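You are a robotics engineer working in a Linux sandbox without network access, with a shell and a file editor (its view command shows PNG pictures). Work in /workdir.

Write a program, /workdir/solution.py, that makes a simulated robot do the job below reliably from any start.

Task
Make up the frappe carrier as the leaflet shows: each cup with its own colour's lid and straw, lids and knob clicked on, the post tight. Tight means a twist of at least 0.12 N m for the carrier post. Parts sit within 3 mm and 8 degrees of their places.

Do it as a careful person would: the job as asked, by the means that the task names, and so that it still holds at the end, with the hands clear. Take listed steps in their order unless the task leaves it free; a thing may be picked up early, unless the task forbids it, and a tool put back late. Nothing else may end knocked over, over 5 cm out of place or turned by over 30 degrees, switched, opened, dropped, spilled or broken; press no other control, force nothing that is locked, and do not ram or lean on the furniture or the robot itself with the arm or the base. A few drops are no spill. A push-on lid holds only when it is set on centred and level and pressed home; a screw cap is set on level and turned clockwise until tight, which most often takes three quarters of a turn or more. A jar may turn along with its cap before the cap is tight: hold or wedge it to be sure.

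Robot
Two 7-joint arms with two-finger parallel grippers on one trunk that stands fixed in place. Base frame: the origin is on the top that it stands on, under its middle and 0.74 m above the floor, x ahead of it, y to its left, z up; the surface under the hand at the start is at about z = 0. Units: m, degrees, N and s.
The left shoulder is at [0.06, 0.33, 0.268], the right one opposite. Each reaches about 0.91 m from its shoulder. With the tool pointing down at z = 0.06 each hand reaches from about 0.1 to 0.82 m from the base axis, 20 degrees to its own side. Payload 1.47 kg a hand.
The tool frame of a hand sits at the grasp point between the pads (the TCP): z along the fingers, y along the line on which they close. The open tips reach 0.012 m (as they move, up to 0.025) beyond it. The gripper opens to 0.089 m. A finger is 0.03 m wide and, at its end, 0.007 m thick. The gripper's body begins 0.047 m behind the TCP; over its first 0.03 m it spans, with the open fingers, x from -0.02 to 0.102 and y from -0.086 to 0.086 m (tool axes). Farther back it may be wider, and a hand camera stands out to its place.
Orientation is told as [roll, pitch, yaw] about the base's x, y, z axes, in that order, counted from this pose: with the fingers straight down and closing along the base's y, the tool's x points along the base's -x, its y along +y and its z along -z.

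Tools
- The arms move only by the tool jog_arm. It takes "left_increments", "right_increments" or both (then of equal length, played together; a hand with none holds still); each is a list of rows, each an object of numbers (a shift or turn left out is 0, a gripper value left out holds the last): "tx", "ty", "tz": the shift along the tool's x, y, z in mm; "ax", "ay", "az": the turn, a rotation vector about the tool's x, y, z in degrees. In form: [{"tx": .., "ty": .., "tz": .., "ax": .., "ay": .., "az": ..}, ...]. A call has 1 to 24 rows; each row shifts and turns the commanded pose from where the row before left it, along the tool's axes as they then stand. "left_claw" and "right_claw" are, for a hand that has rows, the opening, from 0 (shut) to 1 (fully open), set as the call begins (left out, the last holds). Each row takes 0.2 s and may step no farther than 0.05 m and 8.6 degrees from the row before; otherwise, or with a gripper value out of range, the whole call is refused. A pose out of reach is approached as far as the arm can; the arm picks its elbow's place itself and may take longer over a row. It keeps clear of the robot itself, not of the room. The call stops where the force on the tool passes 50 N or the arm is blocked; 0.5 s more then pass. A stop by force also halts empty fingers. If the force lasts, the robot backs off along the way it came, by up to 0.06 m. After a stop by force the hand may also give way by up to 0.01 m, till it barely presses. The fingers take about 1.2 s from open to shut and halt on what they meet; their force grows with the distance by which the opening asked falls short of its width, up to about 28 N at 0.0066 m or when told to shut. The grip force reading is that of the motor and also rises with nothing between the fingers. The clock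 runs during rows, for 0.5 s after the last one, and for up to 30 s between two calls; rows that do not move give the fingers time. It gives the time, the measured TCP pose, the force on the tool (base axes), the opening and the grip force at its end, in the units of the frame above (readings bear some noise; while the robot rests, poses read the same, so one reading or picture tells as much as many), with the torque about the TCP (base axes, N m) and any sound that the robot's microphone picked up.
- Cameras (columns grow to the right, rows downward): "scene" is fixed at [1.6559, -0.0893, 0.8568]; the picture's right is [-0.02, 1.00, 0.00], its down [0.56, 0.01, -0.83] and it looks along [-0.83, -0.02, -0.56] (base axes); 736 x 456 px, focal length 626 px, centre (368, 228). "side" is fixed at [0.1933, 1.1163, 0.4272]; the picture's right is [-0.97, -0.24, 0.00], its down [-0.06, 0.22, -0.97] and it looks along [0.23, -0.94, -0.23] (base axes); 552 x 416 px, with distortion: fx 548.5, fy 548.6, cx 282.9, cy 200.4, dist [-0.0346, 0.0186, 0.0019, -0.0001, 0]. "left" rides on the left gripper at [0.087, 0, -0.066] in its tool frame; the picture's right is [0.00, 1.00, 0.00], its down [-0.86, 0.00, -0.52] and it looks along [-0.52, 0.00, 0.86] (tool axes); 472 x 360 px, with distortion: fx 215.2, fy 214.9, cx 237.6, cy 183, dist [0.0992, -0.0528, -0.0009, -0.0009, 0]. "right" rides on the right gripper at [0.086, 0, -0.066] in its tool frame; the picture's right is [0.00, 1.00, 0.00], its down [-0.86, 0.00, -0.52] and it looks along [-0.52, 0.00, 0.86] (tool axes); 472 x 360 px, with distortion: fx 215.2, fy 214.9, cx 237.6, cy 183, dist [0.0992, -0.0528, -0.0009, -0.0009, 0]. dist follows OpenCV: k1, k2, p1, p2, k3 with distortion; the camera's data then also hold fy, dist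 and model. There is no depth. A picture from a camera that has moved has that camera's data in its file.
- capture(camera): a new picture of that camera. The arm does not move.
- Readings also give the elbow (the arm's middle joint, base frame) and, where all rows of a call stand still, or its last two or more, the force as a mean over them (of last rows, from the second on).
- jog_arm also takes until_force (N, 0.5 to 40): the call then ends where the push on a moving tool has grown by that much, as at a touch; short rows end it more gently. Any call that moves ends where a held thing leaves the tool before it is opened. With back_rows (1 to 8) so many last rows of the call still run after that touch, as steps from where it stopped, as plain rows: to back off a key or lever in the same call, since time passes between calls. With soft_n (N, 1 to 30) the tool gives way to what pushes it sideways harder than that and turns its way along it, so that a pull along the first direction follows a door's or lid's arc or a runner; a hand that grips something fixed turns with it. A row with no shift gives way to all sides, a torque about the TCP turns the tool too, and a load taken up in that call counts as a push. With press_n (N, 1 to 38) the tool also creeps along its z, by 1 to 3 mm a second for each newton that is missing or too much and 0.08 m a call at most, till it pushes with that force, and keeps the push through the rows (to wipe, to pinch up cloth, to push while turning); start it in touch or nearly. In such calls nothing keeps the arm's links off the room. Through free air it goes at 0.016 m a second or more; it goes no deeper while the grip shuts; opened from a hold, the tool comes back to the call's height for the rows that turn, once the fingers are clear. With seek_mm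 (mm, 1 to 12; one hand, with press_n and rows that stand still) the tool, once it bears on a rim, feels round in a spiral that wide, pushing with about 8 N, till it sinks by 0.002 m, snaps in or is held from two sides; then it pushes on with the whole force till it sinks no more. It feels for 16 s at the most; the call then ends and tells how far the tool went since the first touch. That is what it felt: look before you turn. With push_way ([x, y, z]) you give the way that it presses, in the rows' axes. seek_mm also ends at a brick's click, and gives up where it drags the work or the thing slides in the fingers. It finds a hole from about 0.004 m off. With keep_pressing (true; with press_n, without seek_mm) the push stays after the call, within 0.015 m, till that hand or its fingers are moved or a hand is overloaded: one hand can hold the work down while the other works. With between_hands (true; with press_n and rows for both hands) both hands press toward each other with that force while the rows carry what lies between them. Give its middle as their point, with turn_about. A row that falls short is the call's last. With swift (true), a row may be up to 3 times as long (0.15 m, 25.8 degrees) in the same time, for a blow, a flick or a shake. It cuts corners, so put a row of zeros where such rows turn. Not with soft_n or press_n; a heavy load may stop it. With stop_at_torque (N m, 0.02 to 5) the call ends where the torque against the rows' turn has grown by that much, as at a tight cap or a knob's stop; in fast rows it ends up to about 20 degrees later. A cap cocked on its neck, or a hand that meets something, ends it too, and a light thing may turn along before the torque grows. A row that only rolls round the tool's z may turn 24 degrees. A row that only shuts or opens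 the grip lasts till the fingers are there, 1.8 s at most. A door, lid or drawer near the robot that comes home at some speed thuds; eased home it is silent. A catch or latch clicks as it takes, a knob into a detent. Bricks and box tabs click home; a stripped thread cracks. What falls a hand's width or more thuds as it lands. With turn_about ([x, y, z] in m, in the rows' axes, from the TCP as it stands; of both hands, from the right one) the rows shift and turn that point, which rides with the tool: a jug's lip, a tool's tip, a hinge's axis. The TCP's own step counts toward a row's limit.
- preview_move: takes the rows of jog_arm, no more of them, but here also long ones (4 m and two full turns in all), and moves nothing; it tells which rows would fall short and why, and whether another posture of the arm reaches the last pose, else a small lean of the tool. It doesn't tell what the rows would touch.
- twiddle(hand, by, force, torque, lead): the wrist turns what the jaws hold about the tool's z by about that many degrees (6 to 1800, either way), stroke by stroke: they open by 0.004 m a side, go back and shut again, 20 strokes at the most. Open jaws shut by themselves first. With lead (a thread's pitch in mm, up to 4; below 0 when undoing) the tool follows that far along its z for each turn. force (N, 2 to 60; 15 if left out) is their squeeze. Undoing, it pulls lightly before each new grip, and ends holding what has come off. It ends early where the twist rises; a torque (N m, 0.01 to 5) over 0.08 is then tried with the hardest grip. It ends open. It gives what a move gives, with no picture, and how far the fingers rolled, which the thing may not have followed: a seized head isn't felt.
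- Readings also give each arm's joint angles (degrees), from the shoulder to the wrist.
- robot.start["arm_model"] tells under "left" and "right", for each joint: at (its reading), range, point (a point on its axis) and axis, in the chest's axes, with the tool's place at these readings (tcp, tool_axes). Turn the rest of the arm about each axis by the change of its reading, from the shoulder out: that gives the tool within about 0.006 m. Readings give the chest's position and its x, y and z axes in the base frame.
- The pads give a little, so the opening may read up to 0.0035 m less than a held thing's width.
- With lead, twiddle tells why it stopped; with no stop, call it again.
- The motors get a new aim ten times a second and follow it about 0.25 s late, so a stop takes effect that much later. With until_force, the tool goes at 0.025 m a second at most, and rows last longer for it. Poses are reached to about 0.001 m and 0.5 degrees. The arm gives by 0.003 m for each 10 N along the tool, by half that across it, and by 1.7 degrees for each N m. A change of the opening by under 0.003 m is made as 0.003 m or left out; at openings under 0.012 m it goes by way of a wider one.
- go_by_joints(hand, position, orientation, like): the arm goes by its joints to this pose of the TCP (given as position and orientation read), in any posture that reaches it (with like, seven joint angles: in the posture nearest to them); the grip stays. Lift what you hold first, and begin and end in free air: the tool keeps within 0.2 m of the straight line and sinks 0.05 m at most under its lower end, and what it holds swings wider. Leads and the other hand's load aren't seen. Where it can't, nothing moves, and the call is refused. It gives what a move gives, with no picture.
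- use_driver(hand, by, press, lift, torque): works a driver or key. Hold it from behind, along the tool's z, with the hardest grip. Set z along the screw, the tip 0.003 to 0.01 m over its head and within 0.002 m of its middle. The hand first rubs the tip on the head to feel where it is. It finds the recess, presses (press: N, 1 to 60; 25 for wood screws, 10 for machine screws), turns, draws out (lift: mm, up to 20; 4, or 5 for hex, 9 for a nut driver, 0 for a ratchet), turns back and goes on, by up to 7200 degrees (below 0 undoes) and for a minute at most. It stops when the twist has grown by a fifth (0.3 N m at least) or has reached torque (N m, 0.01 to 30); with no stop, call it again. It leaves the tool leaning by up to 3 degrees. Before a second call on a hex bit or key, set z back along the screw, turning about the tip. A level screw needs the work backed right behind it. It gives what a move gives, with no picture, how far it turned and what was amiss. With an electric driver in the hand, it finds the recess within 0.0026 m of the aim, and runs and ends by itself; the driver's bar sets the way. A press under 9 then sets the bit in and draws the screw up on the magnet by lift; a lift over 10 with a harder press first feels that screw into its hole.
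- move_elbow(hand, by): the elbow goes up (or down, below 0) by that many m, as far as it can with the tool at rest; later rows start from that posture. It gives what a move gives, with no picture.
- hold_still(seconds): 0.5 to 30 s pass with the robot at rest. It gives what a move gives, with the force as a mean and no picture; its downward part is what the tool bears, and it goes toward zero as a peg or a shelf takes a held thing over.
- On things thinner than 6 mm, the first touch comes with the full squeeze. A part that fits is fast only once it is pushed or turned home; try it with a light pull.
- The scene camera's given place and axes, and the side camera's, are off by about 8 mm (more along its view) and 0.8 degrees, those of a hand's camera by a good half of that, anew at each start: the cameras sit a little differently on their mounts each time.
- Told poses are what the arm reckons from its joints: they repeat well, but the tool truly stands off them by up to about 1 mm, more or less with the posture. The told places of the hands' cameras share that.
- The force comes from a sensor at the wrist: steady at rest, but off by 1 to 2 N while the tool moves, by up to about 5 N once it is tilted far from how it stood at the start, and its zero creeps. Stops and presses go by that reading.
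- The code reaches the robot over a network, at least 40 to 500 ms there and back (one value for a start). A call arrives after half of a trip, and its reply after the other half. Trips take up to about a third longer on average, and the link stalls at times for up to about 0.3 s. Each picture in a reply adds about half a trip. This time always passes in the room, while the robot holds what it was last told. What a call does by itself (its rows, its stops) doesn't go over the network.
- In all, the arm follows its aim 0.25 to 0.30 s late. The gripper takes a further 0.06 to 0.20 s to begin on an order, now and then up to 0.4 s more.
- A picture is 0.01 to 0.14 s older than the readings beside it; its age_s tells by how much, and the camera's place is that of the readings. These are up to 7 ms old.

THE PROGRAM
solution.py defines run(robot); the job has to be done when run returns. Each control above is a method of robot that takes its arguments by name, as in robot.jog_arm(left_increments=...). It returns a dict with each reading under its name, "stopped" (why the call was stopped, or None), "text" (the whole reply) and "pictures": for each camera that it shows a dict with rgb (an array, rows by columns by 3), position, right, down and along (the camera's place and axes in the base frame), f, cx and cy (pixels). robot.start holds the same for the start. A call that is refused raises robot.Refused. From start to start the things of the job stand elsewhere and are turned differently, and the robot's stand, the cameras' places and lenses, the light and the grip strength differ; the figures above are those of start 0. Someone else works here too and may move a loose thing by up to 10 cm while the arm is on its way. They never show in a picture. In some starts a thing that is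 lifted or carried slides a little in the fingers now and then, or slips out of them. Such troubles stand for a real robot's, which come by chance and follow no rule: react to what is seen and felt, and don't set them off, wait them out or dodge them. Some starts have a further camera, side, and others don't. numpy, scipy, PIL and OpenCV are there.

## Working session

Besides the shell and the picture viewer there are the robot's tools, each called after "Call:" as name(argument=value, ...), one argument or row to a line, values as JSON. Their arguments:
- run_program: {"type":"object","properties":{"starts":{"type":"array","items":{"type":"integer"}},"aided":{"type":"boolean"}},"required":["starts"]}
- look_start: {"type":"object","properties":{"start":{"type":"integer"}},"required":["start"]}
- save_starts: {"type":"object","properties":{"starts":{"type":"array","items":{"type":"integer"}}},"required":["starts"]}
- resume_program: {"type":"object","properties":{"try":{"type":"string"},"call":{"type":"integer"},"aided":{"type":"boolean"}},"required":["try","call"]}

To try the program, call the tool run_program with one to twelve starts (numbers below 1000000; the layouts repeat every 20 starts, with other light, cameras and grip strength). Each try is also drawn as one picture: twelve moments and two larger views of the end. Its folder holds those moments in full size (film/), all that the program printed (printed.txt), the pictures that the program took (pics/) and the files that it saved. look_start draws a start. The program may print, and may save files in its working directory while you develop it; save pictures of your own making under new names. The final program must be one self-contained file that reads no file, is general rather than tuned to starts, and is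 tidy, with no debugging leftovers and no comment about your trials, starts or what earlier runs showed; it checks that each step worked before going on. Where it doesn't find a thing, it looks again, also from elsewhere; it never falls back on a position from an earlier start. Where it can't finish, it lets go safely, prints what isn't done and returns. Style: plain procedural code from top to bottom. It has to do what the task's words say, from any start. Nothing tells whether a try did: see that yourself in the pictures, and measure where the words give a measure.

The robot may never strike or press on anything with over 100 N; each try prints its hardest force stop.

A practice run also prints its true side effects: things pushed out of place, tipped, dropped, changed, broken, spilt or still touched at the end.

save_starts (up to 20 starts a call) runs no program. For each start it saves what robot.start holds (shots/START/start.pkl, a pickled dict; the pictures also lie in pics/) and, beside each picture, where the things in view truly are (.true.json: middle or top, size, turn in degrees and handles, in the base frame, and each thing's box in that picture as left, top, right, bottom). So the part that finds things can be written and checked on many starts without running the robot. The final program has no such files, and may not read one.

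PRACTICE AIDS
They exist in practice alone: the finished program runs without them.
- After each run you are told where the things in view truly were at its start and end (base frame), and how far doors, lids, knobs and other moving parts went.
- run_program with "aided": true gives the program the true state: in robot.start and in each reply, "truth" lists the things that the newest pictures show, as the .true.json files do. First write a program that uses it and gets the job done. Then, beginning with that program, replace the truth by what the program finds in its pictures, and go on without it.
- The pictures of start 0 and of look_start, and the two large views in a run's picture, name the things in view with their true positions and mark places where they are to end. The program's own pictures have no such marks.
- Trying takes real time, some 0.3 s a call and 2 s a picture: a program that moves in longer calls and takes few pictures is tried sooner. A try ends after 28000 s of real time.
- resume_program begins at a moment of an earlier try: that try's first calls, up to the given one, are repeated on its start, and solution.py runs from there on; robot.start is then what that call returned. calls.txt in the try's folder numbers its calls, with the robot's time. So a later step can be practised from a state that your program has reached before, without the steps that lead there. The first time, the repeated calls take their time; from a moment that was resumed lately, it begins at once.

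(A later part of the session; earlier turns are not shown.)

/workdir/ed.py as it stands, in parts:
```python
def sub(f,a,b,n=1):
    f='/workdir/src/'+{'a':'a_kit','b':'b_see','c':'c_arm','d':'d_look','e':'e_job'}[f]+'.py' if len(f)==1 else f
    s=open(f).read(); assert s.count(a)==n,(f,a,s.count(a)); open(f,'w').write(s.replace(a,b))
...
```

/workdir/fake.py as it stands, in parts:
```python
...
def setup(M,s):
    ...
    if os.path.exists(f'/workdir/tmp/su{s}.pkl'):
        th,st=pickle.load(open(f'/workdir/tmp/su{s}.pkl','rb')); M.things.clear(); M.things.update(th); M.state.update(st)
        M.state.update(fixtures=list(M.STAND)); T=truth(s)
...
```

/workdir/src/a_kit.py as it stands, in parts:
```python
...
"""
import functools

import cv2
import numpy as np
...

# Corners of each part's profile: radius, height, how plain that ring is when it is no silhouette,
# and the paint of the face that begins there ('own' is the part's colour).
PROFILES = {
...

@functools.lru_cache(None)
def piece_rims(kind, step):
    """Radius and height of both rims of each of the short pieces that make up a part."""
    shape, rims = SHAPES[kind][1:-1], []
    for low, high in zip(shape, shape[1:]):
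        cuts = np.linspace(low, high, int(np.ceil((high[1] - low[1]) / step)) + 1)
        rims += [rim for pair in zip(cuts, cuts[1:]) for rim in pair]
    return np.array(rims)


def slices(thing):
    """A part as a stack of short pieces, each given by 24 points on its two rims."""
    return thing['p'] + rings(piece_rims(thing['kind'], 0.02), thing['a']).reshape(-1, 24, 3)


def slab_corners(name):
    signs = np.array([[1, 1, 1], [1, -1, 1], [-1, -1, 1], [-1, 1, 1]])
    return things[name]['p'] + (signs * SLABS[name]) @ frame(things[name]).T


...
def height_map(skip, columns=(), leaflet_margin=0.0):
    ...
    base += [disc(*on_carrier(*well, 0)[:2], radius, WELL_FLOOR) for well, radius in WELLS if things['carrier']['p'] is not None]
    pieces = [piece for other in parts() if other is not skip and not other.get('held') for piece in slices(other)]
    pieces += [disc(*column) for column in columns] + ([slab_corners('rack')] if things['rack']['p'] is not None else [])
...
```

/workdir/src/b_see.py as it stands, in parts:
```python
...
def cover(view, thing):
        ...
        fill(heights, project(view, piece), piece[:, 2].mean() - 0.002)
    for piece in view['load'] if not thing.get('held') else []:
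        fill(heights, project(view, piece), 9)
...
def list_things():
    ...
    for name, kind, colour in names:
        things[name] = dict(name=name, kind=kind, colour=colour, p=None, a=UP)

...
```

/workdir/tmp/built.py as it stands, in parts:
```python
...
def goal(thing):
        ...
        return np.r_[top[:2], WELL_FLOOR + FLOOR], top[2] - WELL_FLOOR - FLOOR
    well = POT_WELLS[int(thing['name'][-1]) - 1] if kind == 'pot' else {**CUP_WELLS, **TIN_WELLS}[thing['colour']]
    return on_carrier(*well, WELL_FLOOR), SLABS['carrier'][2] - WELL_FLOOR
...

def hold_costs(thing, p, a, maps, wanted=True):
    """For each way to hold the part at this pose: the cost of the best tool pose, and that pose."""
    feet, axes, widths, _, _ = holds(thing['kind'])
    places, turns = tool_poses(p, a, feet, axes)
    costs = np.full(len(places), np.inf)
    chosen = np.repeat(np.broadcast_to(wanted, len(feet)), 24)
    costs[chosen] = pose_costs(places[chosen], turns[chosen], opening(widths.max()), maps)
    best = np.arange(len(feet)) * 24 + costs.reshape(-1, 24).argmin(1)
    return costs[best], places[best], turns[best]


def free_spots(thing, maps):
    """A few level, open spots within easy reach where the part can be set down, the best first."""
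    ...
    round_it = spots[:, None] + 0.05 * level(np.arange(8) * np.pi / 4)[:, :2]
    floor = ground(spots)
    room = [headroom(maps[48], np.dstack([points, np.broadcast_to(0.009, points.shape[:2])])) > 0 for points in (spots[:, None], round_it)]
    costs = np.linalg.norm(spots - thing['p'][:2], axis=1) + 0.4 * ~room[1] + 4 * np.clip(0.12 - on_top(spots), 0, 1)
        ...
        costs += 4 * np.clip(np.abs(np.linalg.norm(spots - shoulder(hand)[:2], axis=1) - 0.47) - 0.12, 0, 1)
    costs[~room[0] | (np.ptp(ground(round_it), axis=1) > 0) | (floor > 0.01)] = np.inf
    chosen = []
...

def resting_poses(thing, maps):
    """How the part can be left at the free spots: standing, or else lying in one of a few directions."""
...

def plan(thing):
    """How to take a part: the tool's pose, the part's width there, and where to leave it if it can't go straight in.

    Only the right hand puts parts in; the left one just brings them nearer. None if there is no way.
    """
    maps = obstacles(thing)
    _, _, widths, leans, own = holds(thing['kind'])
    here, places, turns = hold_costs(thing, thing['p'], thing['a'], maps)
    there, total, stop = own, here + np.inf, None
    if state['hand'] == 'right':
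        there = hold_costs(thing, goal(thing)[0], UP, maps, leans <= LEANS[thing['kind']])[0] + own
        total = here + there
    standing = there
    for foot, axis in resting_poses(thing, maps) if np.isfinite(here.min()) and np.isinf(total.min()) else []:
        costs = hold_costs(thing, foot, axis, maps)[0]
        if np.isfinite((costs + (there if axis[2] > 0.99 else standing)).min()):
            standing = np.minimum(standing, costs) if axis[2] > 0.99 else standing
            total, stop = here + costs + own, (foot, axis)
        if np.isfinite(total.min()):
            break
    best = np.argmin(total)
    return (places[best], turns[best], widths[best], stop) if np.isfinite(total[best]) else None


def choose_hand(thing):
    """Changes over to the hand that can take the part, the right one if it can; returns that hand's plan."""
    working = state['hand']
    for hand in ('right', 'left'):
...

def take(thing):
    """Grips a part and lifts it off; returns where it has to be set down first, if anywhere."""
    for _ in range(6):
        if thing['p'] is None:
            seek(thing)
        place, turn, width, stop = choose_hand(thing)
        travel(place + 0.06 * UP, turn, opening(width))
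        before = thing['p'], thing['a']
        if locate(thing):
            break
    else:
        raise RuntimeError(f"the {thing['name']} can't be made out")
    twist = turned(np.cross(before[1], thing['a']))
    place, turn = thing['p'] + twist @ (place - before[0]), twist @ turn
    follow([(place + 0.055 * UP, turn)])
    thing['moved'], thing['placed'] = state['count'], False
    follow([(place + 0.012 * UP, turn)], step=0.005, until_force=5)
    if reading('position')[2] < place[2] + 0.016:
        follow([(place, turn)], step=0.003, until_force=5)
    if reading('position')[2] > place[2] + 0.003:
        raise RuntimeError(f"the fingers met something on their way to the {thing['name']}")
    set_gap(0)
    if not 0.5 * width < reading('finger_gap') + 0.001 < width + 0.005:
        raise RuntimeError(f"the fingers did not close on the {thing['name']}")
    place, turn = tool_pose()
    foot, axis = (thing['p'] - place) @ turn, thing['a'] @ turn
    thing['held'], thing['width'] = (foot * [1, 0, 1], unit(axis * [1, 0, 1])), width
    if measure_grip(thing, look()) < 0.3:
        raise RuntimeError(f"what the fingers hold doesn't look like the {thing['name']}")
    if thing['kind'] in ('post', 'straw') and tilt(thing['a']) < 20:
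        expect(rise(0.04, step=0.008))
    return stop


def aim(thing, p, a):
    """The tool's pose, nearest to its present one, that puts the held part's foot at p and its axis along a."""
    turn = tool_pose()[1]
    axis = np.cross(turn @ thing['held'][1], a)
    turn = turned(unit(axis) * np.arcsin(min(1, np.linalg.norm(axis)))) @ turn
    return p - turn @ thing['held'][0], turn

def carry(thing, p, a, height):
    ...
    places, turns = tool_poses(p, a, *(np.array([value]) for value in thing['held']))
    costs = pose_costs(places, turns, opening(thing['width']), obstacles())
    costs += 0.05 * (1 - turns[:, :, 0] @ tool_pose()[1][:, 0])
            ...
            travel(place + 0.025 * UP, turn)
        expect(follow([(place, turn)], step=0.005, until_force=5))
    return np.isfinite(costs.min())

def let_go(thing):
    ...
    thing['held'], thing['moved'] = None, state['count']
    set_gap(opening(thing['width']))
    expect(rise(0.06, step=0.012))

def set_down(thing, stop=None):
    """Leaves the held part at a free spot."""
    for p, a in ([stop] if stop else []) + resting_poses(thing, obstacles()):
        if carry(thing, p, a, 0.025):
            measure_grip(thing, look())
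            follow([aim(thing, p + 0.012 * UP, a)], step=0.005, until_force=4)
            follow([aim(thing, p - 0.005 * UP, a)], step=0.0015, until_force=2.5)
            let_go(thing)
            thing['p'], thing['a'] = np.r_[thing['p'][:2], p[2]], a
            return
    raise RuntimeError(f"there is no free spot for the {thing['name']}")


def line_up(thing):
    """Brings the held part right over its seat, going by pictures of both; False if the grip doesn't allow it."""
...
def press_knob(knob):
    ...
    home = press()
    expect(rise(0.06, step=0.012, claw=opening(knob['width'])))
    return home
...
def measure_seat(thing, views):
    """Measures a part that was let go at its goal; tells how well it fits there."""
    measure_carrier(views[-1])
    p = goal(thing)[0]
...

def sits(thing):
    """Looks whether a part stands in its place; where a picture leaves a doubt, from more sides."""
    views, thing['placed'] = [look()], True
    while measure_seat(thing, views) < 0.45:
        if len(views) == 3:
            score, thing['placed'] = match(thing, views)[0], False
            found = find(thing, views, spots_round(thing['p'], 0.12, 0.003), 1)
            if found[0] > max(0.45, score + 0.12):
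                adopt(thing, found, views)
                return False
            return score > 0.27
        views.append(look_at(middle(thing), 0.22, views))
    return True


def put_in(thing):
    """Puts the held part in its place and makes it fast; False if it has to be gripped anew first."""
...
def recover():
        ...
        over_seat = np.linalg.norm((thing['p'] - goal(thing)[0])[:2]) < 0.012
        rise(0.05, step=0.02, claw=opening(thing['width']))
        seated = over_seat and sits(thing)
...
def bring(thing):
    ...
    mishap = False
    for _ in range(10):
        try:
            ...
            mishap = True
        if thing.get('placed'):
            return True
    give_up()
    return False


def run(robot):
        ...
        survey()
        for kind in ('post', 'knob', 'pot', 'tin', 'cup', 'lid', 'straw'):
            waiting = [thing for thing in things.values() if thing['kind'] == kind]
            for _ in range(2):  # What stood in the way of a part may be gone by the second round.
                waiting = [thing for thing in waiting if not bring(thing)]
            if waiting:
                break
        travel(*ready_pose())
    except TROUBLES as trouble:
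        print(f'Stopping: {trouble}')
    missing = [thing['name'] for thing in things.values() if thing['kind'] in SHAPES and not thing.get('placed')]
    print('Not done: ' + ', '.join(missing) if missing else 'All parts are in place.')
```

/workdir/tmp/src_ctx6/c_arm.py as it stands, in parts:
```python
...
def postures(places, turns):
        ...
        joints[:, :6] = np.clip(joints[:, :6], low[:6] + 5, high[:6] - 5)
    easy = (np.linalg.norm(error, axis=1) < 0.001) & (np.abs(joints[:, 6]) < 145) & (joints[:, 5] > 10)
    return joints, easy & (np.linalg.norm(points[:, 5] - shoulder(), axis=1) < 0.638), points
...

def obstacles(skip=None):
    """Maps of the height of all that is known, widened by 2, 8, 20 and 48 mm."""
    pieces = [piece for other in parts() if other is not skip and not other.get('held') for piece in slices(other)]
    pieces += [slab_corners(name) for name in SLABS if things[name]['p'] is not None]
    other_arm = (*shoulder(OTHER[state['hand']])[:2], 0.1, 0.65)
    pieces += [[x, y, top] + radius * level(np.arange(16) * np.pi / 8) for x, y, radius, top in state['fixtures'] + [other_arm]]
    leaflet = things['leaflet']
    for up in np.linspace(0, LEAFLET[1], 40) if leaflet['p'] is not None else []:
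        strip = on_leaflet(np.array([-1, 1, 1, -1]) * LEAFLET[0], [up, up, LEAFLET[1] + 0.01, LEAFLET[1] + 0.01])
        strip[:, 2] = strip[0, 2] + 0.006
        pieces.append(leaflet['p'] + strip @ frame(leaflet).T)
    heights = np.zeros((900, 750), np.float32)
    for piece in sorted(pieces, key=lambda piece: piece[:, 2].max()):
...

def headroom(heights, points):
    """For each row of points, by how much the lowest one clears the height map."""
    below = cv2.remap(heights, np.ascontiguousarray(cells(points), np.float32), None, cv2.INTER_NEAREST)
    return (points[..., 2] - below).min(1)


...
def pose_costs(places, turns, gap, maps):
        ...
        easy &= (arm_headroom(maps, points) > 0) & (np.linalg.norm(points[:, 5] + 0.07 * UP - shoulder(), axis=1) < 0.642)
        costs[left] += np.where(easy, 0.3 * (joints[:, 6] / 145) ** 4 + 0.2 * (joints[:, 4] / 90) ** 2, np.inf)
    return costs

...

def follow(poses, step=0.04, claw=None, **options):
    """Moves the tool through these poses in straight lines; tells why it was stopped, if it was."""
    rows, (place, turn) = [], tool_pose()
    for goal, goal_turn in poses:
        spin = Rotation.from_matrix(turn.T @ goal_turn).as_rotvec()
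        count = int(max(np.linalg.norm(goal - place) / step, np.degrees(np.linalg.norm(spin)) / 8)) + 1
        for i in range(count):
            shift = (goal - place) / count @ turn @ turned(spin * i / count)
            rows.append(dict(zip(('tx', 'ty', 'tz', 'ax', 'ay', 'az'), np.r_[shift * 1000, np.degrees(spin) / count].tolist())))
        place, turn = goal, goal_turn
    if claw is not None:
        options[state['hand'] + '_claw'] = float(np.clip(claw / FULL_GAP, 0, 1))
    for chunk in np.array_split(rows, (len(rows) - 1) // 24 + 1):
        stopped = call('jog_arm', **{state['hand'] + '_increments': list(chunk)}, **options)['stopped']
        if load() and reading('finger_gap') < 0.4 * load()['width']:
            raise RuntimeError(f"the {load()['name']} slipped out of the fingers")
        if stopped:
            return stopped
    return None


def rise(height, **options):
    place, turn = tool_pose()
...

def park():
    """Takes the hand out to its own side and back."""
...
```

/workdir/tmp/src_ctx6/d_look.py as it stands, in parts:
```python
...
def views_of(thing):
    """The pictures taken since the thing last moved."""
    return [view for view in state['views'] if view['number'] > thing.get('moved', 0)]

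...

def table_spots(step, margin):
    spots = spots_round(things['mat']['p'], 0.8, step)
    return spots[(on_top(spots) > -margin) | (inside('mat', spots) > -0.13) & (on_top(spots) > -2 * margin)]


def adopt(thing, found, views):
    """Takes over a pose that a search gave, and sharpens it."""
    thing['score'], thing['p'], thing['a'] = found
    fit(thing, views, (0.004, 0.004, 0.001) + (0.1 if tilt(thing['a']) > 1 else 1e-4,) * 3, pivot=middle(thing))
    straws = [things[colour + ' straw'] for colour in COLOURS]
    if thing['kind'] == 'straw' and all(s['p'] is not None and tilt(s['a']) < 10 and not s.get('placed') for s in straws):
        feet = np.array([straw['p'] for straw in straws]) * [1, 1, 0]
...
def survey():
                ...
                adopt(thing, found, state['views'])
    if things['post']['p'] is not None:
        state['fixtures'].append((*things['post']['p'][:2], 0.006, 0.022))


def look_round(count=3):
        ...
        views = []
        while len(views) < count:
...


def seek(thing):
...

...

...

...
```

```bash
cd /workdir; cat > tmp/ed2.py <<'E'
import sys; sys.path.insert(0,'/workdir')
from ed import *
func('c','cells','')
func('c','obstacles','''
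def obstacles(skip=None):
    """Maps of the height of all that is known, widened by 2, 8, 20 and 48 mm."""
    other_arm = (*shoulder(OTHER[state['hand']])[:2], 0.1, 0.9)
    heights, maps = height_map(skip, state['fixtures'] + [other_arm], 0.006), {}
    kernels = [cv2.getStructuringElement(shape, (3, 3)) for shape in (cv2.MORPH_RECT, cv2.MORPH_CROSS, cv2.MORPH_CROSS)]
    for n in range(24):
        heights = cv2.dilate(heights, kernels[n % 3])
        if 2 * n + 2 in (2, 8, 20, 48):
            maps[2 * n + 2] = heights
    return maps
''')
func('c','headroom','''
def headroom(heights, points):
    """For each row of points, by how much the lowest one clears the height map."""
    return (points[..., 2] - height_at(heights, points)).min(1)
''')
sub('c',"(joints[:, 5] > 10)","(joints[:, 5] > 14)")
sub('c',"""        costs[left] += np.where(easy, 0.3 * (joints[:, 6] / 145) ** 4 + 0.2 * (joints[:, 4] / 90) ** 2, np.inf)
""","""        strain = 0.3 * (joints[:, 6] / 145) ** 4 + 0.2 * (joints[:, 4] / 90) ** 2 + np.maximum(0, 35 - joints[:, 5]) / 60
        costs[left] += np.where(easy, strain, np.inf)
""")
func('c','follow','''
def follow(poses, step=0.04, claw=None, **options):
    """Moves the tool through these poses in straight lines; tells why it was stopped, if it was."""
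    rows, ends, (place, turn) = [], [], tool_pose()
    for goal, goal_turn in poses:
        spin = Rotation.from_matrix(turn.T @ goal_turn).as_rotvec()
        count = int(max(np.linalg.norm(goal - place) / step, np.degrees(np.linalg.norm(spin)) / 8)) + 1
        for i in range(count):
            shift = (goal - place) / count @ turn @ turned(spin * i / count)
            rows.append(dict(zip(('tx', 'ty', 'tz', 'ax', 'ay', 'az'), np.r_[shift * 1000, np.degrees(spin) / count].tolist())))
            ends.append(place + (goal - place) * (i + 1) / count)
        place, turn = goal, goal_turn
    if claw is not None:
        options[state['hand'] + '_claw'] = float(np.clip(claw / FULL_GAP, 0, 1))
    for chunk in np.array_split(np.arange(len(rows)), (len(rows) - 1) // 24 + 1):
        stopped = call('jog_arm', **{state['hand'] + '_increments': [rows[i] for i in chunk]}, **options)['stopped']
        if load() and reading('finger_gap') < 0.4 * load()['width']:
            raise RuntimeError(f"the {load()['name']} slipped out of the fingers")
        if stopped or np.linalg.norm(reading('position') - ends[chunk[-1]]) > 0.008:
            return stopped or 'it fell short'
    return None
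''')
func('c','travel','''
def raise_elbow():
    """Brings the elbow back up to where the plans reckon with it."""
    elbow = postures(*(part[None] for part in tool_pose()))[2][0, 3]
    if np.linalg.norm(elbow - reading('elbow')) > 0.07 and elbow[2] > reading('elbow')[2] + 0.004:
        call('move_elbow', hand=state['hand'], by=float(elbow[2] - reading('elbow')[2]))


def route(goal, goal_turn, points, spacing):
    """Poses on the way to a goal that is low, short, within reach and over bare table, for the hand with these points."""
    (place, turn), maps = tool_pose(), obstacles()
    first, last = swing(turn, place), swing(goal_turn, goal)
    count = max(np.linalg.norm((goal - place)[:2]) / spacing, np.abs(last - first).max() / (4 * spacing), 6)
    share = np.linspace(0, 1, int(count) + 2)[:, None]
    angles = first + (last - first) * share
    turns = turned(angles[:, :3]) @ turned(angles[:, 3:] * UP) * [1, -1, -1]
    bulges = np.vstack([0 * UP] + [width * level(np.arange(8) * np.pi / 4) for width in (0.05, 0.11, 0.2)])
    paths = (place + (goal - place) * share + bulges[:, None] * np.sin(np.pi * share)) * [1, 1, 0]
    costs = 0.25 * np.linalg.norm(np.diff(paths, axis=1), axis=2).sum(1)
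    lower = np.minimum(maps[20], 0.3)  # What is higher than that has to be passed at its side.
    for i, path in enumerate(paths):
        world = carried(points, path, turns)
        needed = 0.012 - headroom(lower, world)
        needed[[0, -1]] = place[2], goal[2]
        needed = np.minimum(np.maximum.accumulate(needed), np.maximum.accumulate(needed[::-1])[::-1])
        path[:, 2] = np.max([needed, np.r_[needed[1:], 0], np.r_[0, needed[:-1]]], 0)
        costs[i] += path[:, 2].mean() + (np.inf if height_at(maps[2], world[1:]).max() > 0.5 else 0)
    _, easy, joints = postures(paths.reshape(-1, 3), np.tile(turns, (len(paths), 1, 1)))
    costs += 3 * (~easy | (arm_headroom(maps, joints) < 0)).reshape(len(paths), -1).mean(1)
    if load():
        costs += np.mean(3 * np.clip(0.12 - on_top(paths), 0, 1) + 0.25 * (height_at(maps[20], paths) > 0.012), 1)
    return list(zip(paths[np.argmin(costs)], turns)) if np.isfinite(costs.min()) else None


def travel(goal, goal_turn, claw=None):
    """Goes up, across and down to a pose."""
    (place, turn), held = tool_pose(), load()
    points = np.vstack(hand_points(round(float(reading('finger_gap')), 3)) + (hand_points(round(claw, 3)) if claw else ()))
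    if held:
        part = slices(held).reshape(-1, 3)
        sag = np.clip(part[:, 2].max() - place[2] + finger_reach(held['width']), 0, 0.03)  # It may slide down by so much.
        points = np.vstack([points, (part - sag * UP - place) @ turn]).astype(np.float32)
    spacing, stopped = 0.02 if held else 0.03, 'there is no clear way'
    poses = route(goal, goal_turn, points, spacing)
    if poses:
        if poses[0][0][2] > place[2] + 0.004:
            expect(rise(poses[0][0][2] - place[2], step=spacing))
        stopped = follow([*poses[1:], (poses[-1][0], goal_turn), (goal, goal_turn)], step=1.25 * spacing, claw=claw)
    if stopped:
        state['barred'].append((state['hand'], goal, goal_turn))
    expect(stopped)
    raise_elbow()
''')
sub('c','''def park():''','''def go_ready():
    """Takes the empty hand up to where it is clear of everything, and untwists the arm there."""
    travel(*ready_pose())
    go_by_joints(*ready_pose())


def park():''')
E
python3 tmp/ed2.py; sed -n '/^def swing/,/^def on_top/p' src/c_arm.py | head -3; grep -n "elbow" runs/012_start23/texts.txt | head -2; python3 - <<'E'
import sys; sys.path.insert(0,'/workdir')
from tools import start
s=start(0); print(s['arm_model']['right']['range'], s['right_elbow']); print(s.keys())
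E
```

```text
def swing(turn, place):
    """A tool's orientation as its lean (a rotation vector) and its turn from the direction of the arm."""
    axis = np.cross(-UP, turn[:, 2])
[[-175.0, 175.0], [-116.0, 118.0], [-175.0, 175.0], [-3.0, 181.0], [-175.0, 175.0], [-95.0, 178.0], [-175.0, 175.0]] [0.1109, -0.5699, 0.437]
dict_keys(['stopped', 'text', 'clock', 'left_position', 'left_orientation', 'left_contact_force', 'left_ft_torque', 'left_finger_gap', 'left_gripper_force', 'left_joint angles', 'left_elbow', 'right_position', 'right_orientation', 'right_contact_force', 'right_ft_torque', 'right_finger_gap', 'right_gripper_force', 'right_joint angles', 'right_elbow', 'chest position', 'chest axes', 'pictures', 'arm_model'])
```

```bash
cd /workdir; cat > tmp/ed3.py <<'E'
import sys; sys.path.insert(0,'/workdir')
from ed import *
sub('c',"""        if poses[0][0][2] > place[2] + 0.004:
            expect(rise(poses[0][0][2] - place[2], step=spacing))
        stopped = follow(""","""        stopped = poses[0][0][2] > place[2] + 0.004 and rise(poses[0][0][2] - place[2], step=spacing)
        stopped = stopped or follow(""")
# ---- look
func('d','table_spots','''
def table_spots(step, margin):
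    """Spots on the mat, between it and the robot, and within a margin round that."""
    spots = spots_round(things['mat']['p'], 0.8, step)
    spots = spots[(on_top(spots) > -margin) | (inside('mat', spots) > -0.13) & (on_top(spots) > -2 * margin)]
    for x, y, radius, _ in STAND + [(*shoulder(hand)[:2], 0.06, 0) for hand in OTHER]:
        spots = spots[np.linalg.norm(spots - [x, y], axis=1) > radius + 0.015]
    return spots
''')
func('d','seek','''
def turn_right_way(thing, views, last):
    """A post or straw that lies looks much the same from both ends; in doubt, it fell away from where its foot was."""
    shifts = np.arange(-0.014, 0.0145, 0.001)[:, None] * thing['a']
    feet = thing['p'] + np.vstack([shifts, shifts + (0.075 + size(thing)[1] / 2) * thing['a']])
    axes = np.repeat([thing['a'], -thing['a']], len(shifts), 0)
    scores = rate(thing, feet, axes, views, [cover(view, thing) for view in views], 300)[0]
    nearer = np.repeat([1, -1], len(shifts)) * np.sign((middle(thing) - last)[:2] @ thing['a'][:2])
    best = np.argmax(scores + nearer * (0.1 if thing['kind'] == 'straw' else 0.004))
    thing['p'], thing['a'] = feet[best], axes[best]


def doubtful(thing, least):
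    """Whether a part needs a closer look: it matches poorly, leans or stands on an edge, and hasn't had one yet."""
    rim = thing['p'] + 0.5 * SHAPES[thing['kind']][1, 0] * level(np.arange(8) * np.pi / 4)
    uneven = np.ptp(height_at(relief(thing), rim[None])) > 0
    return thing['studied'] <= thing['moved'] and (thing['score'] < least or tilt(thing['a']) > 1 or uneven)


def study(thing):
    """Measures a part from close by and from three sides; tells whether it is there."""
    views = []
    while len(views) < 3:
        views.append(look_at(middle(thing), 0.2, views))
    found = find(thing, views, spots_round(middle(thing), 0.03, 0.003), 1)
    adopt(thing, (0, thing['p'], thing['a']), views)
    thing['score'] = match(thing, views)[0]
    if found[0] > thing['score'] - 0.04:
        adopt(thing, found, views)
    if thing['kind'] in ('post', 'straw') and tilt(thing['a']) > 45:
        turn_right_way(thing, views, thing.get('last', thing['p']))
    thing['studied'] = state['count']
    return thing['score'] > 0.45


def seek(thing):
    """Looks for a part that isn't where it was: first round its last place, then over the whole table."""
    near, thing['moved'] = thing['p'] is not None, state['count']
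    if near:
        thing['last'] = thing['p']
    for attempt in range(0 if near else 2, 4):
        thing['p'] = None
        if attempt == 0:
            for _ in range(3):
                look_at(np.r_[thing['last'][:2], 0.03], 0.3, views_of(thing), lowest=0.2)
        if attempt == 2:
            for point in (things['mat']['p'], (things['mat']['p'] + shoulder() * [1, 1, 0]) / 2):
                look_at(point, 0.4, views_of(thing), lowest=0.25)
            look_round(2)
        review(views_of(thing))
        found = find(thing, views_of(thing), spots_round(thing['last'], 0.2, 0.004) if attempt < 2 else table_spots(0.004, 0.1), 1)
        if found[0] > (0.45, 0.38, 0.38, 0.3)[attempt]:
            adopt(thing, found, views_of(thing))
            if study(thing):
                return
    thing['p'] = None
    raise RuntimeError(f"the {thing['name']} is nowhere to be seen")
''')
func('d','review','''
def review(views, target=None):
    """Follows other parts that these pictures show to have moved; one picture serves only for loose, standing ones."""
    several = len(views) > 1
    if several:
        measure_carrier(views)
    for thing in parts():
        near = min(np.linalg.norm(middle(thing) - view['eye']) for view in views) < 0.45
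        if near and thing is not target and (several or not thing['placed']):
            score, sight = match(thing, views)
            if sight > 0.7 and score < 0.22:
                found = find(thing, views, spots_round(thing['p'], 0.13, 0.003), 0.75 * several)
                if found[0] > 0.58 and np.linalg.norm(found[1] - thing['p']) > 0.008:
                    thing['moved'], thing['placed'] = views[0]['number'] - 1, False
                    adopt(thing, found, views)
''')
func('d','locate','''
def locate(thing):
    """Measures a loose part from the hand's pose above it; tells whether the hand is still in place to take it."""
    view, (p, a) = look(), (thing['p'], thing['a'])
    review([view], thing)
    fit(thing, [view], (0.004, 0.004, 1e-4, 1e-4, 1e-4, 1e-4), (6, 4, 2))
    thing['score'] = match(thing, [view])[0]
    if thing['score'] > 0.4 and np.linalg.norm(thing['p'] - p) < 0.008:
        fit(thing, [view], (0.003, 0.003, 3e-4) + (0.01 if tilt(a) > 1 else 1e-4,) * 3, pivot=middle(thing))
        return not doubtful(thing, 0.62)
    thing['p'], thing['a'] = p, a
    found = search(thing, [view], spots_round(middle(thing), 0.13, 0.003))
    if found[0] > 0.55 and np.linalg.norm(found[1] - p) > 0.006:
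        thing['moved'] = view['number'] - 1
        adopt(thing, found, [view])
    elif thing['faint'] and thing['studied'] > thing['moved']:
        return True
    else:  # It may just show badly from here.
        thing['faint'] = study(thing) and np.linalg.norm(thing['p'] - p) < 0.005
        if thing['score'] <= 0.45:
            seek(thing)
    return False
''')
func('d','ends_at','''
def ends_at(straw, view, hidden, ends, axes):
    """From 0 to 1, how plainly the straw's colour reaches just as far as these ends, from which it runs along the axes."""
    sight = unit(view['eye'] - ends)
    across = np.cross(np.cross(axes, sight), axes)
    step = 0.0028 * axes / np.maximum(np.linalg.norm(across, axis=1, keepdims=True), 0.2)
    shift = size(straw)[0] * unit(across) * np.sign(np.sum(sight * axes, 1, keepdims=True))
    pixels = project(view, (ends + shift)[:, None] + step[:, None] * np.array([[1], [2], [-1], [-2]]))
    own = has_paint(view, pixels, straw['colour'], 0.45)
    return np.where(sample(hidden, pixels, 9).max(1) > ends[:, 2], 0.5, own[:, :2].mean(1) * (1 - own[:, 2:].mean(1)))
''')
func('d','measure_grip','''
def measure_grip(thing, view, lifted=True):
    """Measures how the part sits between the fingers, allowing for a slide or a swivel; tells how well that fits."""
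    place, turn = view['tool']
    pivot, hidden = place + turn[:, 2] * (finger_reach(thing['width']) - 0.008), cover(view, thing)
    across = unit(np.cross(turn[:, 1], UP))
    slides = np.array([0.003 * across, 0.008 * np.cross(turn[:, 1], across)])
    hangs = lifted and abs((middle(thing) - pivot) @ across) < 0.012  # Then its weight makes it slide rather than swivel.
    unlikely = (0.06, 0.03 if lifted else 0.06, 0.08 if hangs else 0.05)
    slips = np.outer(np.maximum(0, np.arange(-6, 4.2 * lifted, 0.1)), [0, 1, 0])
    for spread, count in ((1, 3000), (0.35, 900), (0.12, 450)):
        noise = random.normal(size=(count, 3)) * spread * random.choice([0, 0.5, 1, 1.4], (count, 3))
        slips = np.vstack([slips, np.resize(slips, (count, 3)) + noise])
        swivel = turned(0.2 * slips[:, 2:] * turn[:, 1])
        feet, axes = pivot + swivel @ (thing['p'] - pivot) + slips[:, :2] @ slides, swivel @ thing['a']
        scores, sight = rate(thing, feet, axes, [view], [hidden], 120)
        if thing['kind'] == 'straw':
            tops = feet + size(thing)[1] * axes
            scores *= 0.5 + 0.3 * ends_at(thing, view, hidden, feet, axes) + 0.2 * ends_at(thing, view, hidden, tops, -axes)
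        best = np.argsort(np.abs(slips) ** 0.7 @ unlikely - scores * sight / (sight + 0.05))[:6]
        slips = slips[best]
    thing['p'], thing['a'] = feet[best[0]], axes[best[0]]
    fit(thing, [view], (0.001, 0.0005, 0.001, 0.01, 0.02, 0.01), axes=turn, pivot=pivot)
    thing['held'], view['load'] = ((thing['p'] - place) @ turn, thing['a'] @ turn), slices(thing)
    return match(thing, [view])[0]
''')
s=open('/workdir/src/d_look.py').read(); i=s.index('def measure_carrier')
s=s[:i]+s[i:].replace('(view)','(views)').replace('[view]','views').replace("thing.get('placed')","thing['placed']")
s=s.replace("thing.get('moved', 0)","thing['moved']").replace("s.get('placed')","s['placed']")
open('/workdir/src/d_look.py','w').write(s)
sub('d',"""    if things['post']['p'] is not None:
        state['fixtures'].append((*things['post']['p'][:2], 0.006, 0.022))
""","""    if things['post']['p'] is not None:  # The pin that it stands on stays there.
        state['fixtures'].append((*things['post']['p'][:2], 0.006, 0.022))
    pots = [thing for thing in parts() if thing['kind'] == 'pot']
    wells = min(itertools.permutations(POT_WELLS), key=lambda wells: sum(
        np.linalg.norm(pot['p'] - on_carrier(*well, 0)) for pot, well in zip(pots, wells)))
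    for pot, well in zip(pots + [thing for thing in loose if thing['kind'] == 'pot' and thing['p'] is None], wells):
        pot['well'] = well
""")
sub('a',"import functools\n","import functools\nimport itertools\n")
sub('b',"colour=colour, p=None, a=UP)","colour=colour, p=None, a=UP, held=None, placed=False,\n                            score=0, moved=0, studied=0, faint=False, tries=0)")
for f in 'abc':
    fn='/workdir/src/'+{'a':'a_kit','b':'b_see','c':'c_arm'}[f]+'.py'; s=open(fn).read()
    for w in ('thing','other'): s=s.replace(w+".get('held')",w+"['held']").replace(w+".get('placed')",w+"['placed']")
    open(fn,'w').write(s)
# ---- job
sub('e',"POT_WELLS[int(thing['name'][-1]) - 1] if","thing['well'] if")
func('e','holds','''
@functools.lru_cache(None)
def holds(kind):
    """The ways to hold a part: its foot and axis in tool axes, its width, the opening, a cost, and whether it can go in so."""
    ways, (radii, heights) = [], SHAPES[kind][1:-1].T
    leans = [sign * lean for lean in (0, 10, 20, 30, 45, 60, 75, 90, 110, 120, 135, 150, 165, 180) for sign in (1, -1)][1:-1]
    for (rank, (height, width, depth)), lean in itertools.product(enumerate(GRIPS[kind]), leans):
        axis = -np.array([np.sin(np.radians(lean)), 0, np.cos(np.radians(lean))])
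        fitting = rank < 2 and abs(lean) <= LEANS[kind]
        for aside in (0, 0.008, -0.008) if rank < 2 and abs(lean) <= 90 else (0,):
            foot = [aside, 0, finger_reach(width) - depth] - height * axis
            points = np.vstack(hand_points(width)) - foot
            along = points @ axis
            room = np.linalg.norm(points - along[:, None] * axis, axis=1) - np.interp(along - 0.001, heights, radii, -1, -1)
            cost = abs(lean) / 100 * fitting + 0.25 * rank + 0.3 * (aside != 0) + 3 * (kind == 'post' and (lean, aside) != (0, 0))
            if room.min() > -0.0015:
                ways += [(foot, axis, width, width + 0.014, cost, fitting), (foot, axis, width, width + 0.007, cost + 1, fitting)]
    return [np.array(column) for column in zip(*ways)]
''')
func('e','opening','')
func('e','hold_costs','''
def hold_costs(thing, p, a, maps, wanted=True):
    """For each way to hold the part at this pose: the cost of the best tool pose, and that pose."""
    feet, axes, _, gaps, _, _ = holds(thing['kind'])
    places, turns = tool_poses(p, a, feet, axes)
    costs = np.full(len(places), np.inf)
    for gap in np.unique(gaps[np.broadcast_to(wanted, len(gaps))]):
        chosen = np.repeat(wanted & (gaps == gap), 24)
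        costs[chosen] = pose_costs(places[chosen], turns[chosen], gap, maps)
    best = np.arange(len(feet)) * 24 + costs.reshape(-1, 24).argmin(1)
    return costs[best], places[best], turns[best]
''')
sub('e',"""    floor = ground(spots)
""","""    floor = height_at(height_map(thing), round_it)
""")
sub('e',"(np.ptp(ground(round_it), axis=1) > 0) | (floor > 0.01)]","(np.ptp(floor, axis=1) > 0)]")
func('e','resting_poses','''
def leaning(degrees, headings):
    return np.cos(np.radians(degrees)) * UP + np.sin(np.radians(degrees)) * level(headings)


def resting_poses(thing, maps):
    """How the part can be left at the free spots: its foot and axis as it is let go, and the tilt that it settles at."""
    spots, floor, stops = free_spots(thing, maps), relief(thing), []
    for (lean, settled, sink), spot in itertools.product(RELEASES[thing['kind']], spots):
        toward_arm = np.arctan2(*(shoulder()[:2] - spot)[::-1])
        axes = leaning(lean, toward_arm + np.radians([0, 60, -60, 120, -120, 180] if lean % 180 else [0]))
        feet, hemmed_in = (rest(thing, np.tile(spot, (len(axes), 1)), axes, heights) for heights in (floor, maps[20]))
        stops += [(feet[i] + sink * UP, axes[i], settled) for i in np.flatnonzero(hemmed_in[:, 2] < feet[:, 2] + 0.001)]
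    return stops
''')
func('e','plan','''
def plan(thing):
    """How to take a part: the tool's pose, the part's width, the opening, and where to leave it if it can't go straight in.

    Only the right hand puts parts in; the left one just brings them nearer. None if there is no way.
    """
    maps, right = obstacles(thing), state['hand'] == 'right'
    _, _, widths, gaps, own, fitting = holds(thing['kind'])
    stops, remaining = [None] * len(own), {}
    for wanted in (gaps > widths + 0.01, True):
        onward = own + hold_costs(thing, goal(thing)[0], UP, maps, fitting & wanted & right)[0]
        here, places, turns = hold_costs(thing, thing['p'], thing['a'], maps, wanted is True or np.isfinite(onward))
        if np.isfinite((here + onward).min()):
            break
    for stop in resting_poses(thing, maps) if np.isfinite(here.min()) and np.isinf((here + onward).min()) else []:
        costs = hold_costs(thing, *stop[:2], maps)[0]
        rest_of_way = remaining.get(stop[2], np.inf)
        if abs(tilt(stop[1]) - stop[2]) < 1:
            rest_of_way = (costs + onward).min() if right else 0
            remaining[stop[2]] = min(remaining.get(stop[2], np.inf), rest_of_way)
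        for i in np.flatnonzero(own + costs + rest_of_way < onward):
            onward[i], stops[i] = own[i] + costs[i] + rest_of_way, stop
        if np.isfinite((here + onward).min()):
            break
    best = np.argmin(here + onward)
    return (places[best], turns[best], widths[best], gaps[best], stops[best]) if np.isfinite((here + onward)[best]) else None
''')
sub('e',"""            travel(*ready_pose())
            park()""","""            go_ready()
            park()""")
func('e','take','''
def take(thing):
    """Grips a part and lifts it off; returns where it has to be set down first, if anywhere."""
    for _ in range(6):
        if thing['p'] is None or doubtful(thing, 0.5) and not study(thing):
            seek(thing)
        place, turn, thing['width'], thing['gap'], stop = choose_hand(thing)
        if abs(reading('joint angles')[2]) > 80:
            go_ready()
        travel(place + 0.06 * UP, turn, thing['gap'])
        before = thing['p'], thing['a']
        if locate(thing):
            break
    else:
        raise RuntimeError(f"the {thing['name']} can't be made out")
    twist = turned(np.cross(before[1], thing['a']))
    place, turn = thing['p'] + twist @ (place - before[0]), twist @ turn
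    follow([(place + 0.055 * UP, turn)])
    thing.update(moved=state['count'], placed=False, faint=False)
    follow([(place + 0.012 * UP, turn)], step=0.005, until_force=5)
    if reading('position')[2] < place[2] + 0.016:
        follow([(place, turn)], step=0.003, until_force=5)
    if reading('position')[2] > place[2] + 0.003:
        thing['score'] = 0
        raise RuntimeError(f"the fingers met something on their way to the {thing['name']}")
    set_gap(0)
    if not 0.5 * thing['width'] < reading('finger_gap') + 0.001 < thing['width'] + 0.005:
        thing['score'] = 0
        raise RuntimeError(f"the fingers did not close on the {thing['name']}")
    place, turn = tool_pose()
    foot, axis = (thing['p'] - place) @ turn, thing['a'] @ turn
    thing['held'] = foot * [1, 0, 1], unit(axis * [1, 0, 1])
    if measure_grip(thing, look(), lifted=False) < 0.3:
        let_go(thing)
        thing['score'] = 0
        raise RuntimeError(f"what the fingers held doesn't look like the {thing['name']}")
    if thing['kind'] in ('post', 'straw') and tilt(thing['a']) < 20:
        expect(rise(0.04, step=0.008))
    return stop
''')
sub('e',"pose_costs(places, turns, opening(thing['width']), obstacles())","pose_costs(places, turns, thing['gap'], obstacles())")
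sub('e',"""        expect(follow([(place, turn)], step=0.005, until_force=5))
""","""        if follow([(place, turn)], step=0.005, until_force=5):  # It hangs lower than was thought.
            expect(rise(0.012, step=0.004))
""")
sub('e',"set_gap(opening(thing['width']))","set_gap(thing['gap'])")
func('e','set_down','''
def set_down(thing, stop=None):
    """Leaves the held part at a free spot."""
    for p, a, settled in itertools.chain([stop] if stop else [], resting_poses(thing, obstacles())):
        if carry(thing, p, a, 0.025):
            measure_grip(thing, look())
            follow([aim(thing, p + 0.012 * UP, a)], step=0.005, until_force=4)
            follow([aim(thing, p - 0.005 * UP, a)], step=0.0015, until_force=2.5)
            let_go(thing)
            axis = leaning(settled, np.arctan2(a[1], a[0]))
            thing.update(p=rest(thing, middle(thing)[None, :2], axis[None], relief(thing))[0], a=axis, last=p)
            return
    raise RuntimeError(f"there is no free spot for the {thing['name']}")
''')
sub('e',"measure_carrier(view)","measure_carrier([view])")
sub('e',"measure_carrier(views[-1])","measure_carrier(views[-1:])")
func('e','lower','''
def feel_for_seat(thing):
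    """Dips the held part where its seat most likely is, until it goes in; returns that place, or None.

    Each touch rules out the places near it, and on a chamfer its height tells how far off the seat is.
    """
    (p, depth), (play, chamfer), side = goal(thing), SEATS[thing['kind']], tool_pose()[1][:, 1]
    grid = np.mgrid[-0.008:0.008:65j, -0.008:0.008:65j].transpose(1, 2, 0)
    seats = p + grid @ [np.cross(side, UP), side]
    belief, levels, above = (1 + np.sum((grid / (0.0016, 0.0009)) ** 2, 2)) ** -2, [], depth
    for _ in range(14):
        fits = 0.02 + np.exp(-0.5 * len(levels) * np.var(levels, 0) / 0.0003 ** 2) if levels else 1
        spot = seats.reshape(-1, 3)[np.argmax(cv2.GaussianBlur(belief * fits, (0, 0), play / 0.0004))]
        for height, step in ((0.008, 0.005), (0.003, 0.002)):
            follow([aim(thing, spot + (max(above, depth) + height) * UP, UP)], step=step, until_force=4)
        follow([aim(thing, spot + (depth - 0.008) * UP, UP)], step=0.0012, until_force=3)
        above = load()['p'][2] - p[2]
        if above < depth + (0.004 if thing['kind'] == 'lid' else -0.004):
            return spot
        if above > depth + 0.012:
            break
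        misses = np.linalg.norm((seats - thing['p'])[..., :2], axis=2)
        belief = belief * (1 - 0.98 * np.exp(-(misses / play) ** 4))
        levels.append(above - np.minimum(misses, play + chamfer) * (chamfer > 0))
    return None


def lower(thing):
    """Lets the held part down into its seat; tells whether it went all the way."""
    spot = feel_for_seat(thing)
    if spot is None or thing['p'][2] > spot[2] + 0.015 and follow([aim(thing, spot + 0.008 * UP, UP)], step=0.005, until_force=4):
        return False
    follow([aim(thing, spot - 0.004 * UP, UP)], step=0.0012, until_force=3)
    return thing['kind'] == 'lid' or load()['p'][2] - spot[2] < 0.007
''')
sub('e',"claw=opening(knob['width'])","claw=knob['gap']")
func('e','sits','''
def sits(thing):
    """Looks whether a part stands in its place; where a picture leaves a doubt, from more sides."""
    views, thing['placed'] = [look()], True
    while measure_seat(thing, views) < PLAIN[thing['kind']]:
        if len(views) == 3:
            thing.update(score=match(thing, views)[0], placed=False)
            found = find(thing, views, spots_round(thing['p'], 0.12, 0.003), 1)
            elsewhere = np.linalg.norm(found[1] - thing['p']) > 0.012 or tilt(found[2]) > 10
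            if elsewhere and found[0] > max(0.45, thing['score'] + 0.1):
                adopt(thing, found, views)
                return False
            return thing['score'] > 0.6 * PLAIN[thing['kind']]
        views.append(look_at(middle(thing), 0.22, views))
    return True
''')
sub('e',"claw=opening(thing['width'])","claw=thing['gap']")
sub('e',"for _ in range(10):","for _ in range(12):")
sub('e',"thing.get('held')","thing['held']")
sub('e',"""        if thing.get('placed'):
            return True
    give_up()
    return False
""","""        if thing['placed']:
            return
    give_up()


def next_part():
    """The part whose turn it is: of the first kind that isn't done, the one tried least. None if all are in place."""
    waiting = [thing for kind in SHAPES for thing in things.values() if thing['kind'] == kind and not thing['placed']]
    return min((thing for thing in waiting if thing['kind'] == waiting[0]['kind']), key=lambda thing: thing['tries'], default=None)


def look_over():
    """Looks from three sides whether all that was put in is still in place."""
    views = []
    while len(views) < 3:
        views.append(look_at(on_carrier(0, 0, 0.06), 0.3, views, lowest=0.25))
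    review(views)
""")
sub('e',"""        for kind in ('post', 'knob', 'pot', 'tin', 'cup', 'lid', 'straw'):
            waiting = [thing for thing in things.values() if thing['kind'] == kind]
            for _ in range(2):  # What stood in the way of a part may be gone by the second round.
                waiting = [thing for thing in waiting if not bring(thing)]
            if waiting:
                break
        travel(*ready_pose())
""","""        while next_part() and next_part()['tries'] < 3:
            thing = next_part()
            thing['tries'] += 1
            bring(thing)
            if not next_part():
                look_over()
        travel(*ready_pose())
""")
sub('e',"not thing.get('placed')]","not thing['placed']]")
sub('a',"# Corners of each part's profile: radius,","# The parts in the leaflet's order, with the corners of each one's profile: radius,")
sub('a',""" height, how plain that ring is when it is no silhouette,
# and the paint""",""" height, how plain that ring is
# when it is no silhouette, and the paint""")
E
python3 tmp/ed3.py; grep -n "opening(\|ground(\|\.get(" src/*.py | cut -c1-150
```

```text
src/a_kit.py:231:    pieces = [piece for other in parts() if other is not skip and not other.get('held') for piece in slices(other)]
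src/b_see.py:7:    lens = np.array([[picture['f'], 0, picture['cx']], [0, picture.get('fy', picture['f']), picture['cy']], [0, 0, 1]])
src/b_see.py:9:    u, v = cv2.initUndistortRectifyMap(lens, np.array(picture.get('dist', np.zeros(5)), float), None, lens,
src/b_see.py:46:    pieces = [piece for other in parts() if other is not thing and not other.get('held') for piece in slices(other)]
src/b_see.py:52:    for piece in view['load'] if not thing.get('held') else []:
src/b_see.py:54:    if thing.get('held') and thing['kind'] == 'straw':  # It doesn't show against its own lid.
src/b_see.py:60:        if thing.get('held'):  # The pads' faces lie behind it.
src/b_see.py:185:                unsure = colour not in COLOURS and (thing.get('held') or thing.get('placed'))  # It mirrors what is round it.
src/c_arm.py:10:    state['clicked'] |= any(sound in str(state['reply'].get('heard')) for sound in ('click', 'snap'))
src/c_arm.py:141:        if thing.get('held'):
src/d_look.py:22:    return [view for view in state['views'] if view['number'] > thing.get('moved', 0)]
src/d_look.py:62:    if thing['kind'] == 'straw' and all(s['p'] is not None and tilt(s['a']) < 10 and not s.get('placed') for s in straws):
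src/d_look.py:165:        if thing is not target and not thing.get('placed') and np.linalg.norm(middle(thing) - view['eye']) < 0.45:
src/d_look.py:188:    rim = ground(thing['p'] + 0.5 * SHAPES[thing['kind']][1, 0] * level(np.arange(8) * np.pi / 4))
src/d_look.py:190:        if thing.get('studied', -1) < thing.get('moved', 0):
src/d_look.py:235:    placed = [(thing, (thing['p'] - carrier['p']) @ frame(carrier)) for thing in parts() if thing.get('placed')]
src/e_job.py:45:def opening(width):
src/e_job.py:55:    costs[chosen] = pose_costs(places[chosen], turns[chosen], opening(widths.max()), maps)
src/e_job.py:64:    floor = ground(spots)
src/e_job.py:69:    costs[~room[0] | (np.ptp(ground(round_it), axis=1) > 0) | (floor > 0.01)] = np.inf
src/e_job.py:139:        travel(place + 0.06 * UP, turn, opening(width))
src/e_job.py:178:    costs = pose_costs(places, turns, opening(thing['width']), obstacles())
src/e_job.py:192:    set_gap(opening(thing['width']))
src/e_job.py:211:    clear = {'lid': 0.035, 'knob': 0.035, 'straw': 0.085}.get(thing['kind'], 0.014)
src/e_job.py:266:    expect(rise(0.06, step=0.012, claw=opening(knob['width'])))
src/e_job.py:342:        rise(0.05, step=0.02, claw=opening(thing['width']))
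src/e_job.py:369:            elif thing.get('held'):
src/e_job.py:379:        if thing.get('placed'):
src/e_job.py:406:    missing = [thing['name'] for thing in things.values() if thing['kind'] in SHAPES and not thing.get('placed')]  File "/workdir/tmp/ed3.py", line 381
    """The part whose turn it is: of the first kind that isn't done, the one tried least. None if all are in place."""
                                                            ^
SyntaxError: unterminated string literal (detected at line 381)
```

```bash
cd /workdir; python3 - <<'E'
s=open('tmp/ed3.py').read()
s=s.replace('''""","""        if thing['placed']:
            return
    give_up()
''','''""",\'\'\'        if thing['placed']:
            return
    give_up()
''').replace('''    review(views)
""")''','''    review(views)
\'\'\')''')
open('tmp/ed3.py','w').write(s)
E
python3 tmp/ed3.py; grep -n "opening(\|ground(\|\.get(" src/*.py | cut -c1-150
```

```text
src/b_see.py:7:    lens = np.array([[picture['f'], 0, picture['cx']], [0, picture.get('fy', picture['f']), picture['cy']], [0, 0, 1]])
src/b_see.py:9:    u, v = cv2.initUndistortRectifyMap(lens, np.array(picture.get('dist', np.zeros(5)), float), None, lens,
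src/c_arm.py:10:    state['clicked'] |= any(sound in str(state['reply'].get('heard')) for sound in ('click', 'snap'))
src/d_look.py:181:        turn_right_way(thing, views, thing.get('last', thing['p']))
src/e_job.py:106:        rest_of_way = remaining.get(stop[2], np.inf)
src/e_job.py:109:            remaining[stop[2]] = min(remaining.get(stop[2], np.inf), rest_of_way)
src/e_job.py:224:    clear = {'lid': 0.035, 'knob': 0.035, 'straw': 0.085}.get(thing['kind'], 0.014)
```

```bash
cd /workdir; cat >> dev.py <<'E'
def upgrade(M):
    for t in M.things.values():
        for k,v in dict(held=None,placed=False,score=0,moved=0,studied=0,faint=False,tries=0).items(): t.setdefault(k,v)
        if t['kind']=='pot': t.setdefault('well',M.POT_WELLS[int(t['name'][-1])-1])
E
sed -i 's/^    v=M.make_view(s\[.hand.\],pic_of/    upgrade(M)\n&/; s/M.things.update(th); M.state.update(st)$/&; upgrade(M)/' dev.py
cat > tmp/p2.py <<'E'
# plan chains from random resting poses
from fake import *
import copy
M=load(); rng=np.random.default_rng(int(sys.argv[1]))
LIE={'post':90,'knob':68,'pot':83,'tin':89,'cup':87.5,'straw':90}
def chain(t):
    o=''
    for k in range(6):
        for M.state['hand'] in ('right','left'):
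            w=M.plan(t)
            if w: break
        if not w: return o+' FAIL'
        p,R,wd,gap,stop=w; a=t['a']@R; h=((p+R[:,2]*0.017-t['p'])@t['a'])
        o+=f" {'L'*(M.state['hand']=='left')}t{M.tilt(-R[:,2]):.0f}/{np.degrees(np.arctan2(-a[0],-a[2])):.0f}@{h*1000:.0f}{'n'*int(gap<wd+.01)}"
        if not stop: return o
        t['p'],t['a']=stop[:2]; ax=M.leaning(stop[2],np.arctan2(stop[1][1],stop[1][0]))
        t['p'],t['a']=M.rest(t,M.middle(t)[None,:2],ax[None],M.relief(t))[0],ax; o+=f" >{M.tilt(stop[1]):.0f}"
    return o+' LOOP'
def stage(s,name):
    load_state(M,f'012_start{s}'); r=Fake(s%20); M.state.update(robot=r,reply=r.start,hand='right',count=0,views=[],barred=[])
    for kind in M.SHAPES:
        for t in [t for t in M.things.values() if t['kind']==kind]:
            if t['name']==name: return t
            t['p'],t['a'],t['placed']=M.goal(t)[0],M.UP,True
if __name__=='__main__':
  for name in sys.argv[2:]:
    for s in (21,23,24,25,26,27,33):
      for lean in ([180] if 'lid' in name else [LIE[name.split()[-1] if 'pot' not in name else 'pot']]+[180]*(name!='post' and 'straw' not in name)):
        t=stage(s,name); u=rng.uniform(0.1,1); xy=(t['p']*(1-u)+M.goal(t)[0]*u)[:2]+rng.normal(size=2)*0.03
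        for _ in range(200):
            a=M.leaning(lean,rng.uniform(0,7)); p=M.rest(t,xy[None],a[None],M.height_map(t))[0]
            low=(M.slices(dict(t,p=p,a=a)).reshape(-1,3)[:,2]).min()
            if low<0.03 and not M.would_tip(t,xy[None],a[None],M.height_map(t))[0]: break
            xy=xy+rng.normal(size=2)*0.01
        t['p'],t['a']=p,a; t0=time.time(); print(name,s,lean,p.round(3),'low %.3f'%low,chain(t),'%.0fs'%(time.time()-t0),flush=True)
E
export OMP_NUM_THREADS=1 OPENBLAS_NUM_THREADS=1 PYTHONPATH=/workdir; python3 -c "
from dev import *
M=load()
for k in M.SHAPES: print(k,len(M.holds(k)[0]),M.holds(k)[5].sum())
"; (timeout 550 python3 tmp/p2.py 1 "milk pot 3" knob post "sugar tin" > tmp/o1 2>&1 &) ; timeout 550 python3 tmp/p2.py 2 "green lid" "blue straw" "blue cup" > tmp/o2 2>&1; sleep 20; cat tmp/o1 tmp/o2
```

```text
Traceback (most recent call last):
  File "/workdir/tmp/p2.py", line 2, in <module>
    from fake import *
  File "/workdir/fake.py", line 2, in <module>
    from dev import *
  File "/workdir/dev.py", line 3, in <module>
    import numpy as np, cv2
ModuleNotFoundError: No module named 'cv2'
Traceback (most recent call last):
  File "/workdir/tmp/p2.py", line 2, in <module>
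    from fake import *
  File "/workdir/fake.py", line 2, in <module>
    from dev import *
  File "/workdir/dev.py", line 3, in <module>
    import numpy as np, cv2
ModuleNotFoundError: No module named 'cv2'Traceback (most recent call last):
  File "<string>", line 2, in <module>
    from dev import *
  File "/workdir/dev.py", line 3, in <module>
    import numpy as np, cv2
ModuleNotFoundError: No module named 'cv2'
```

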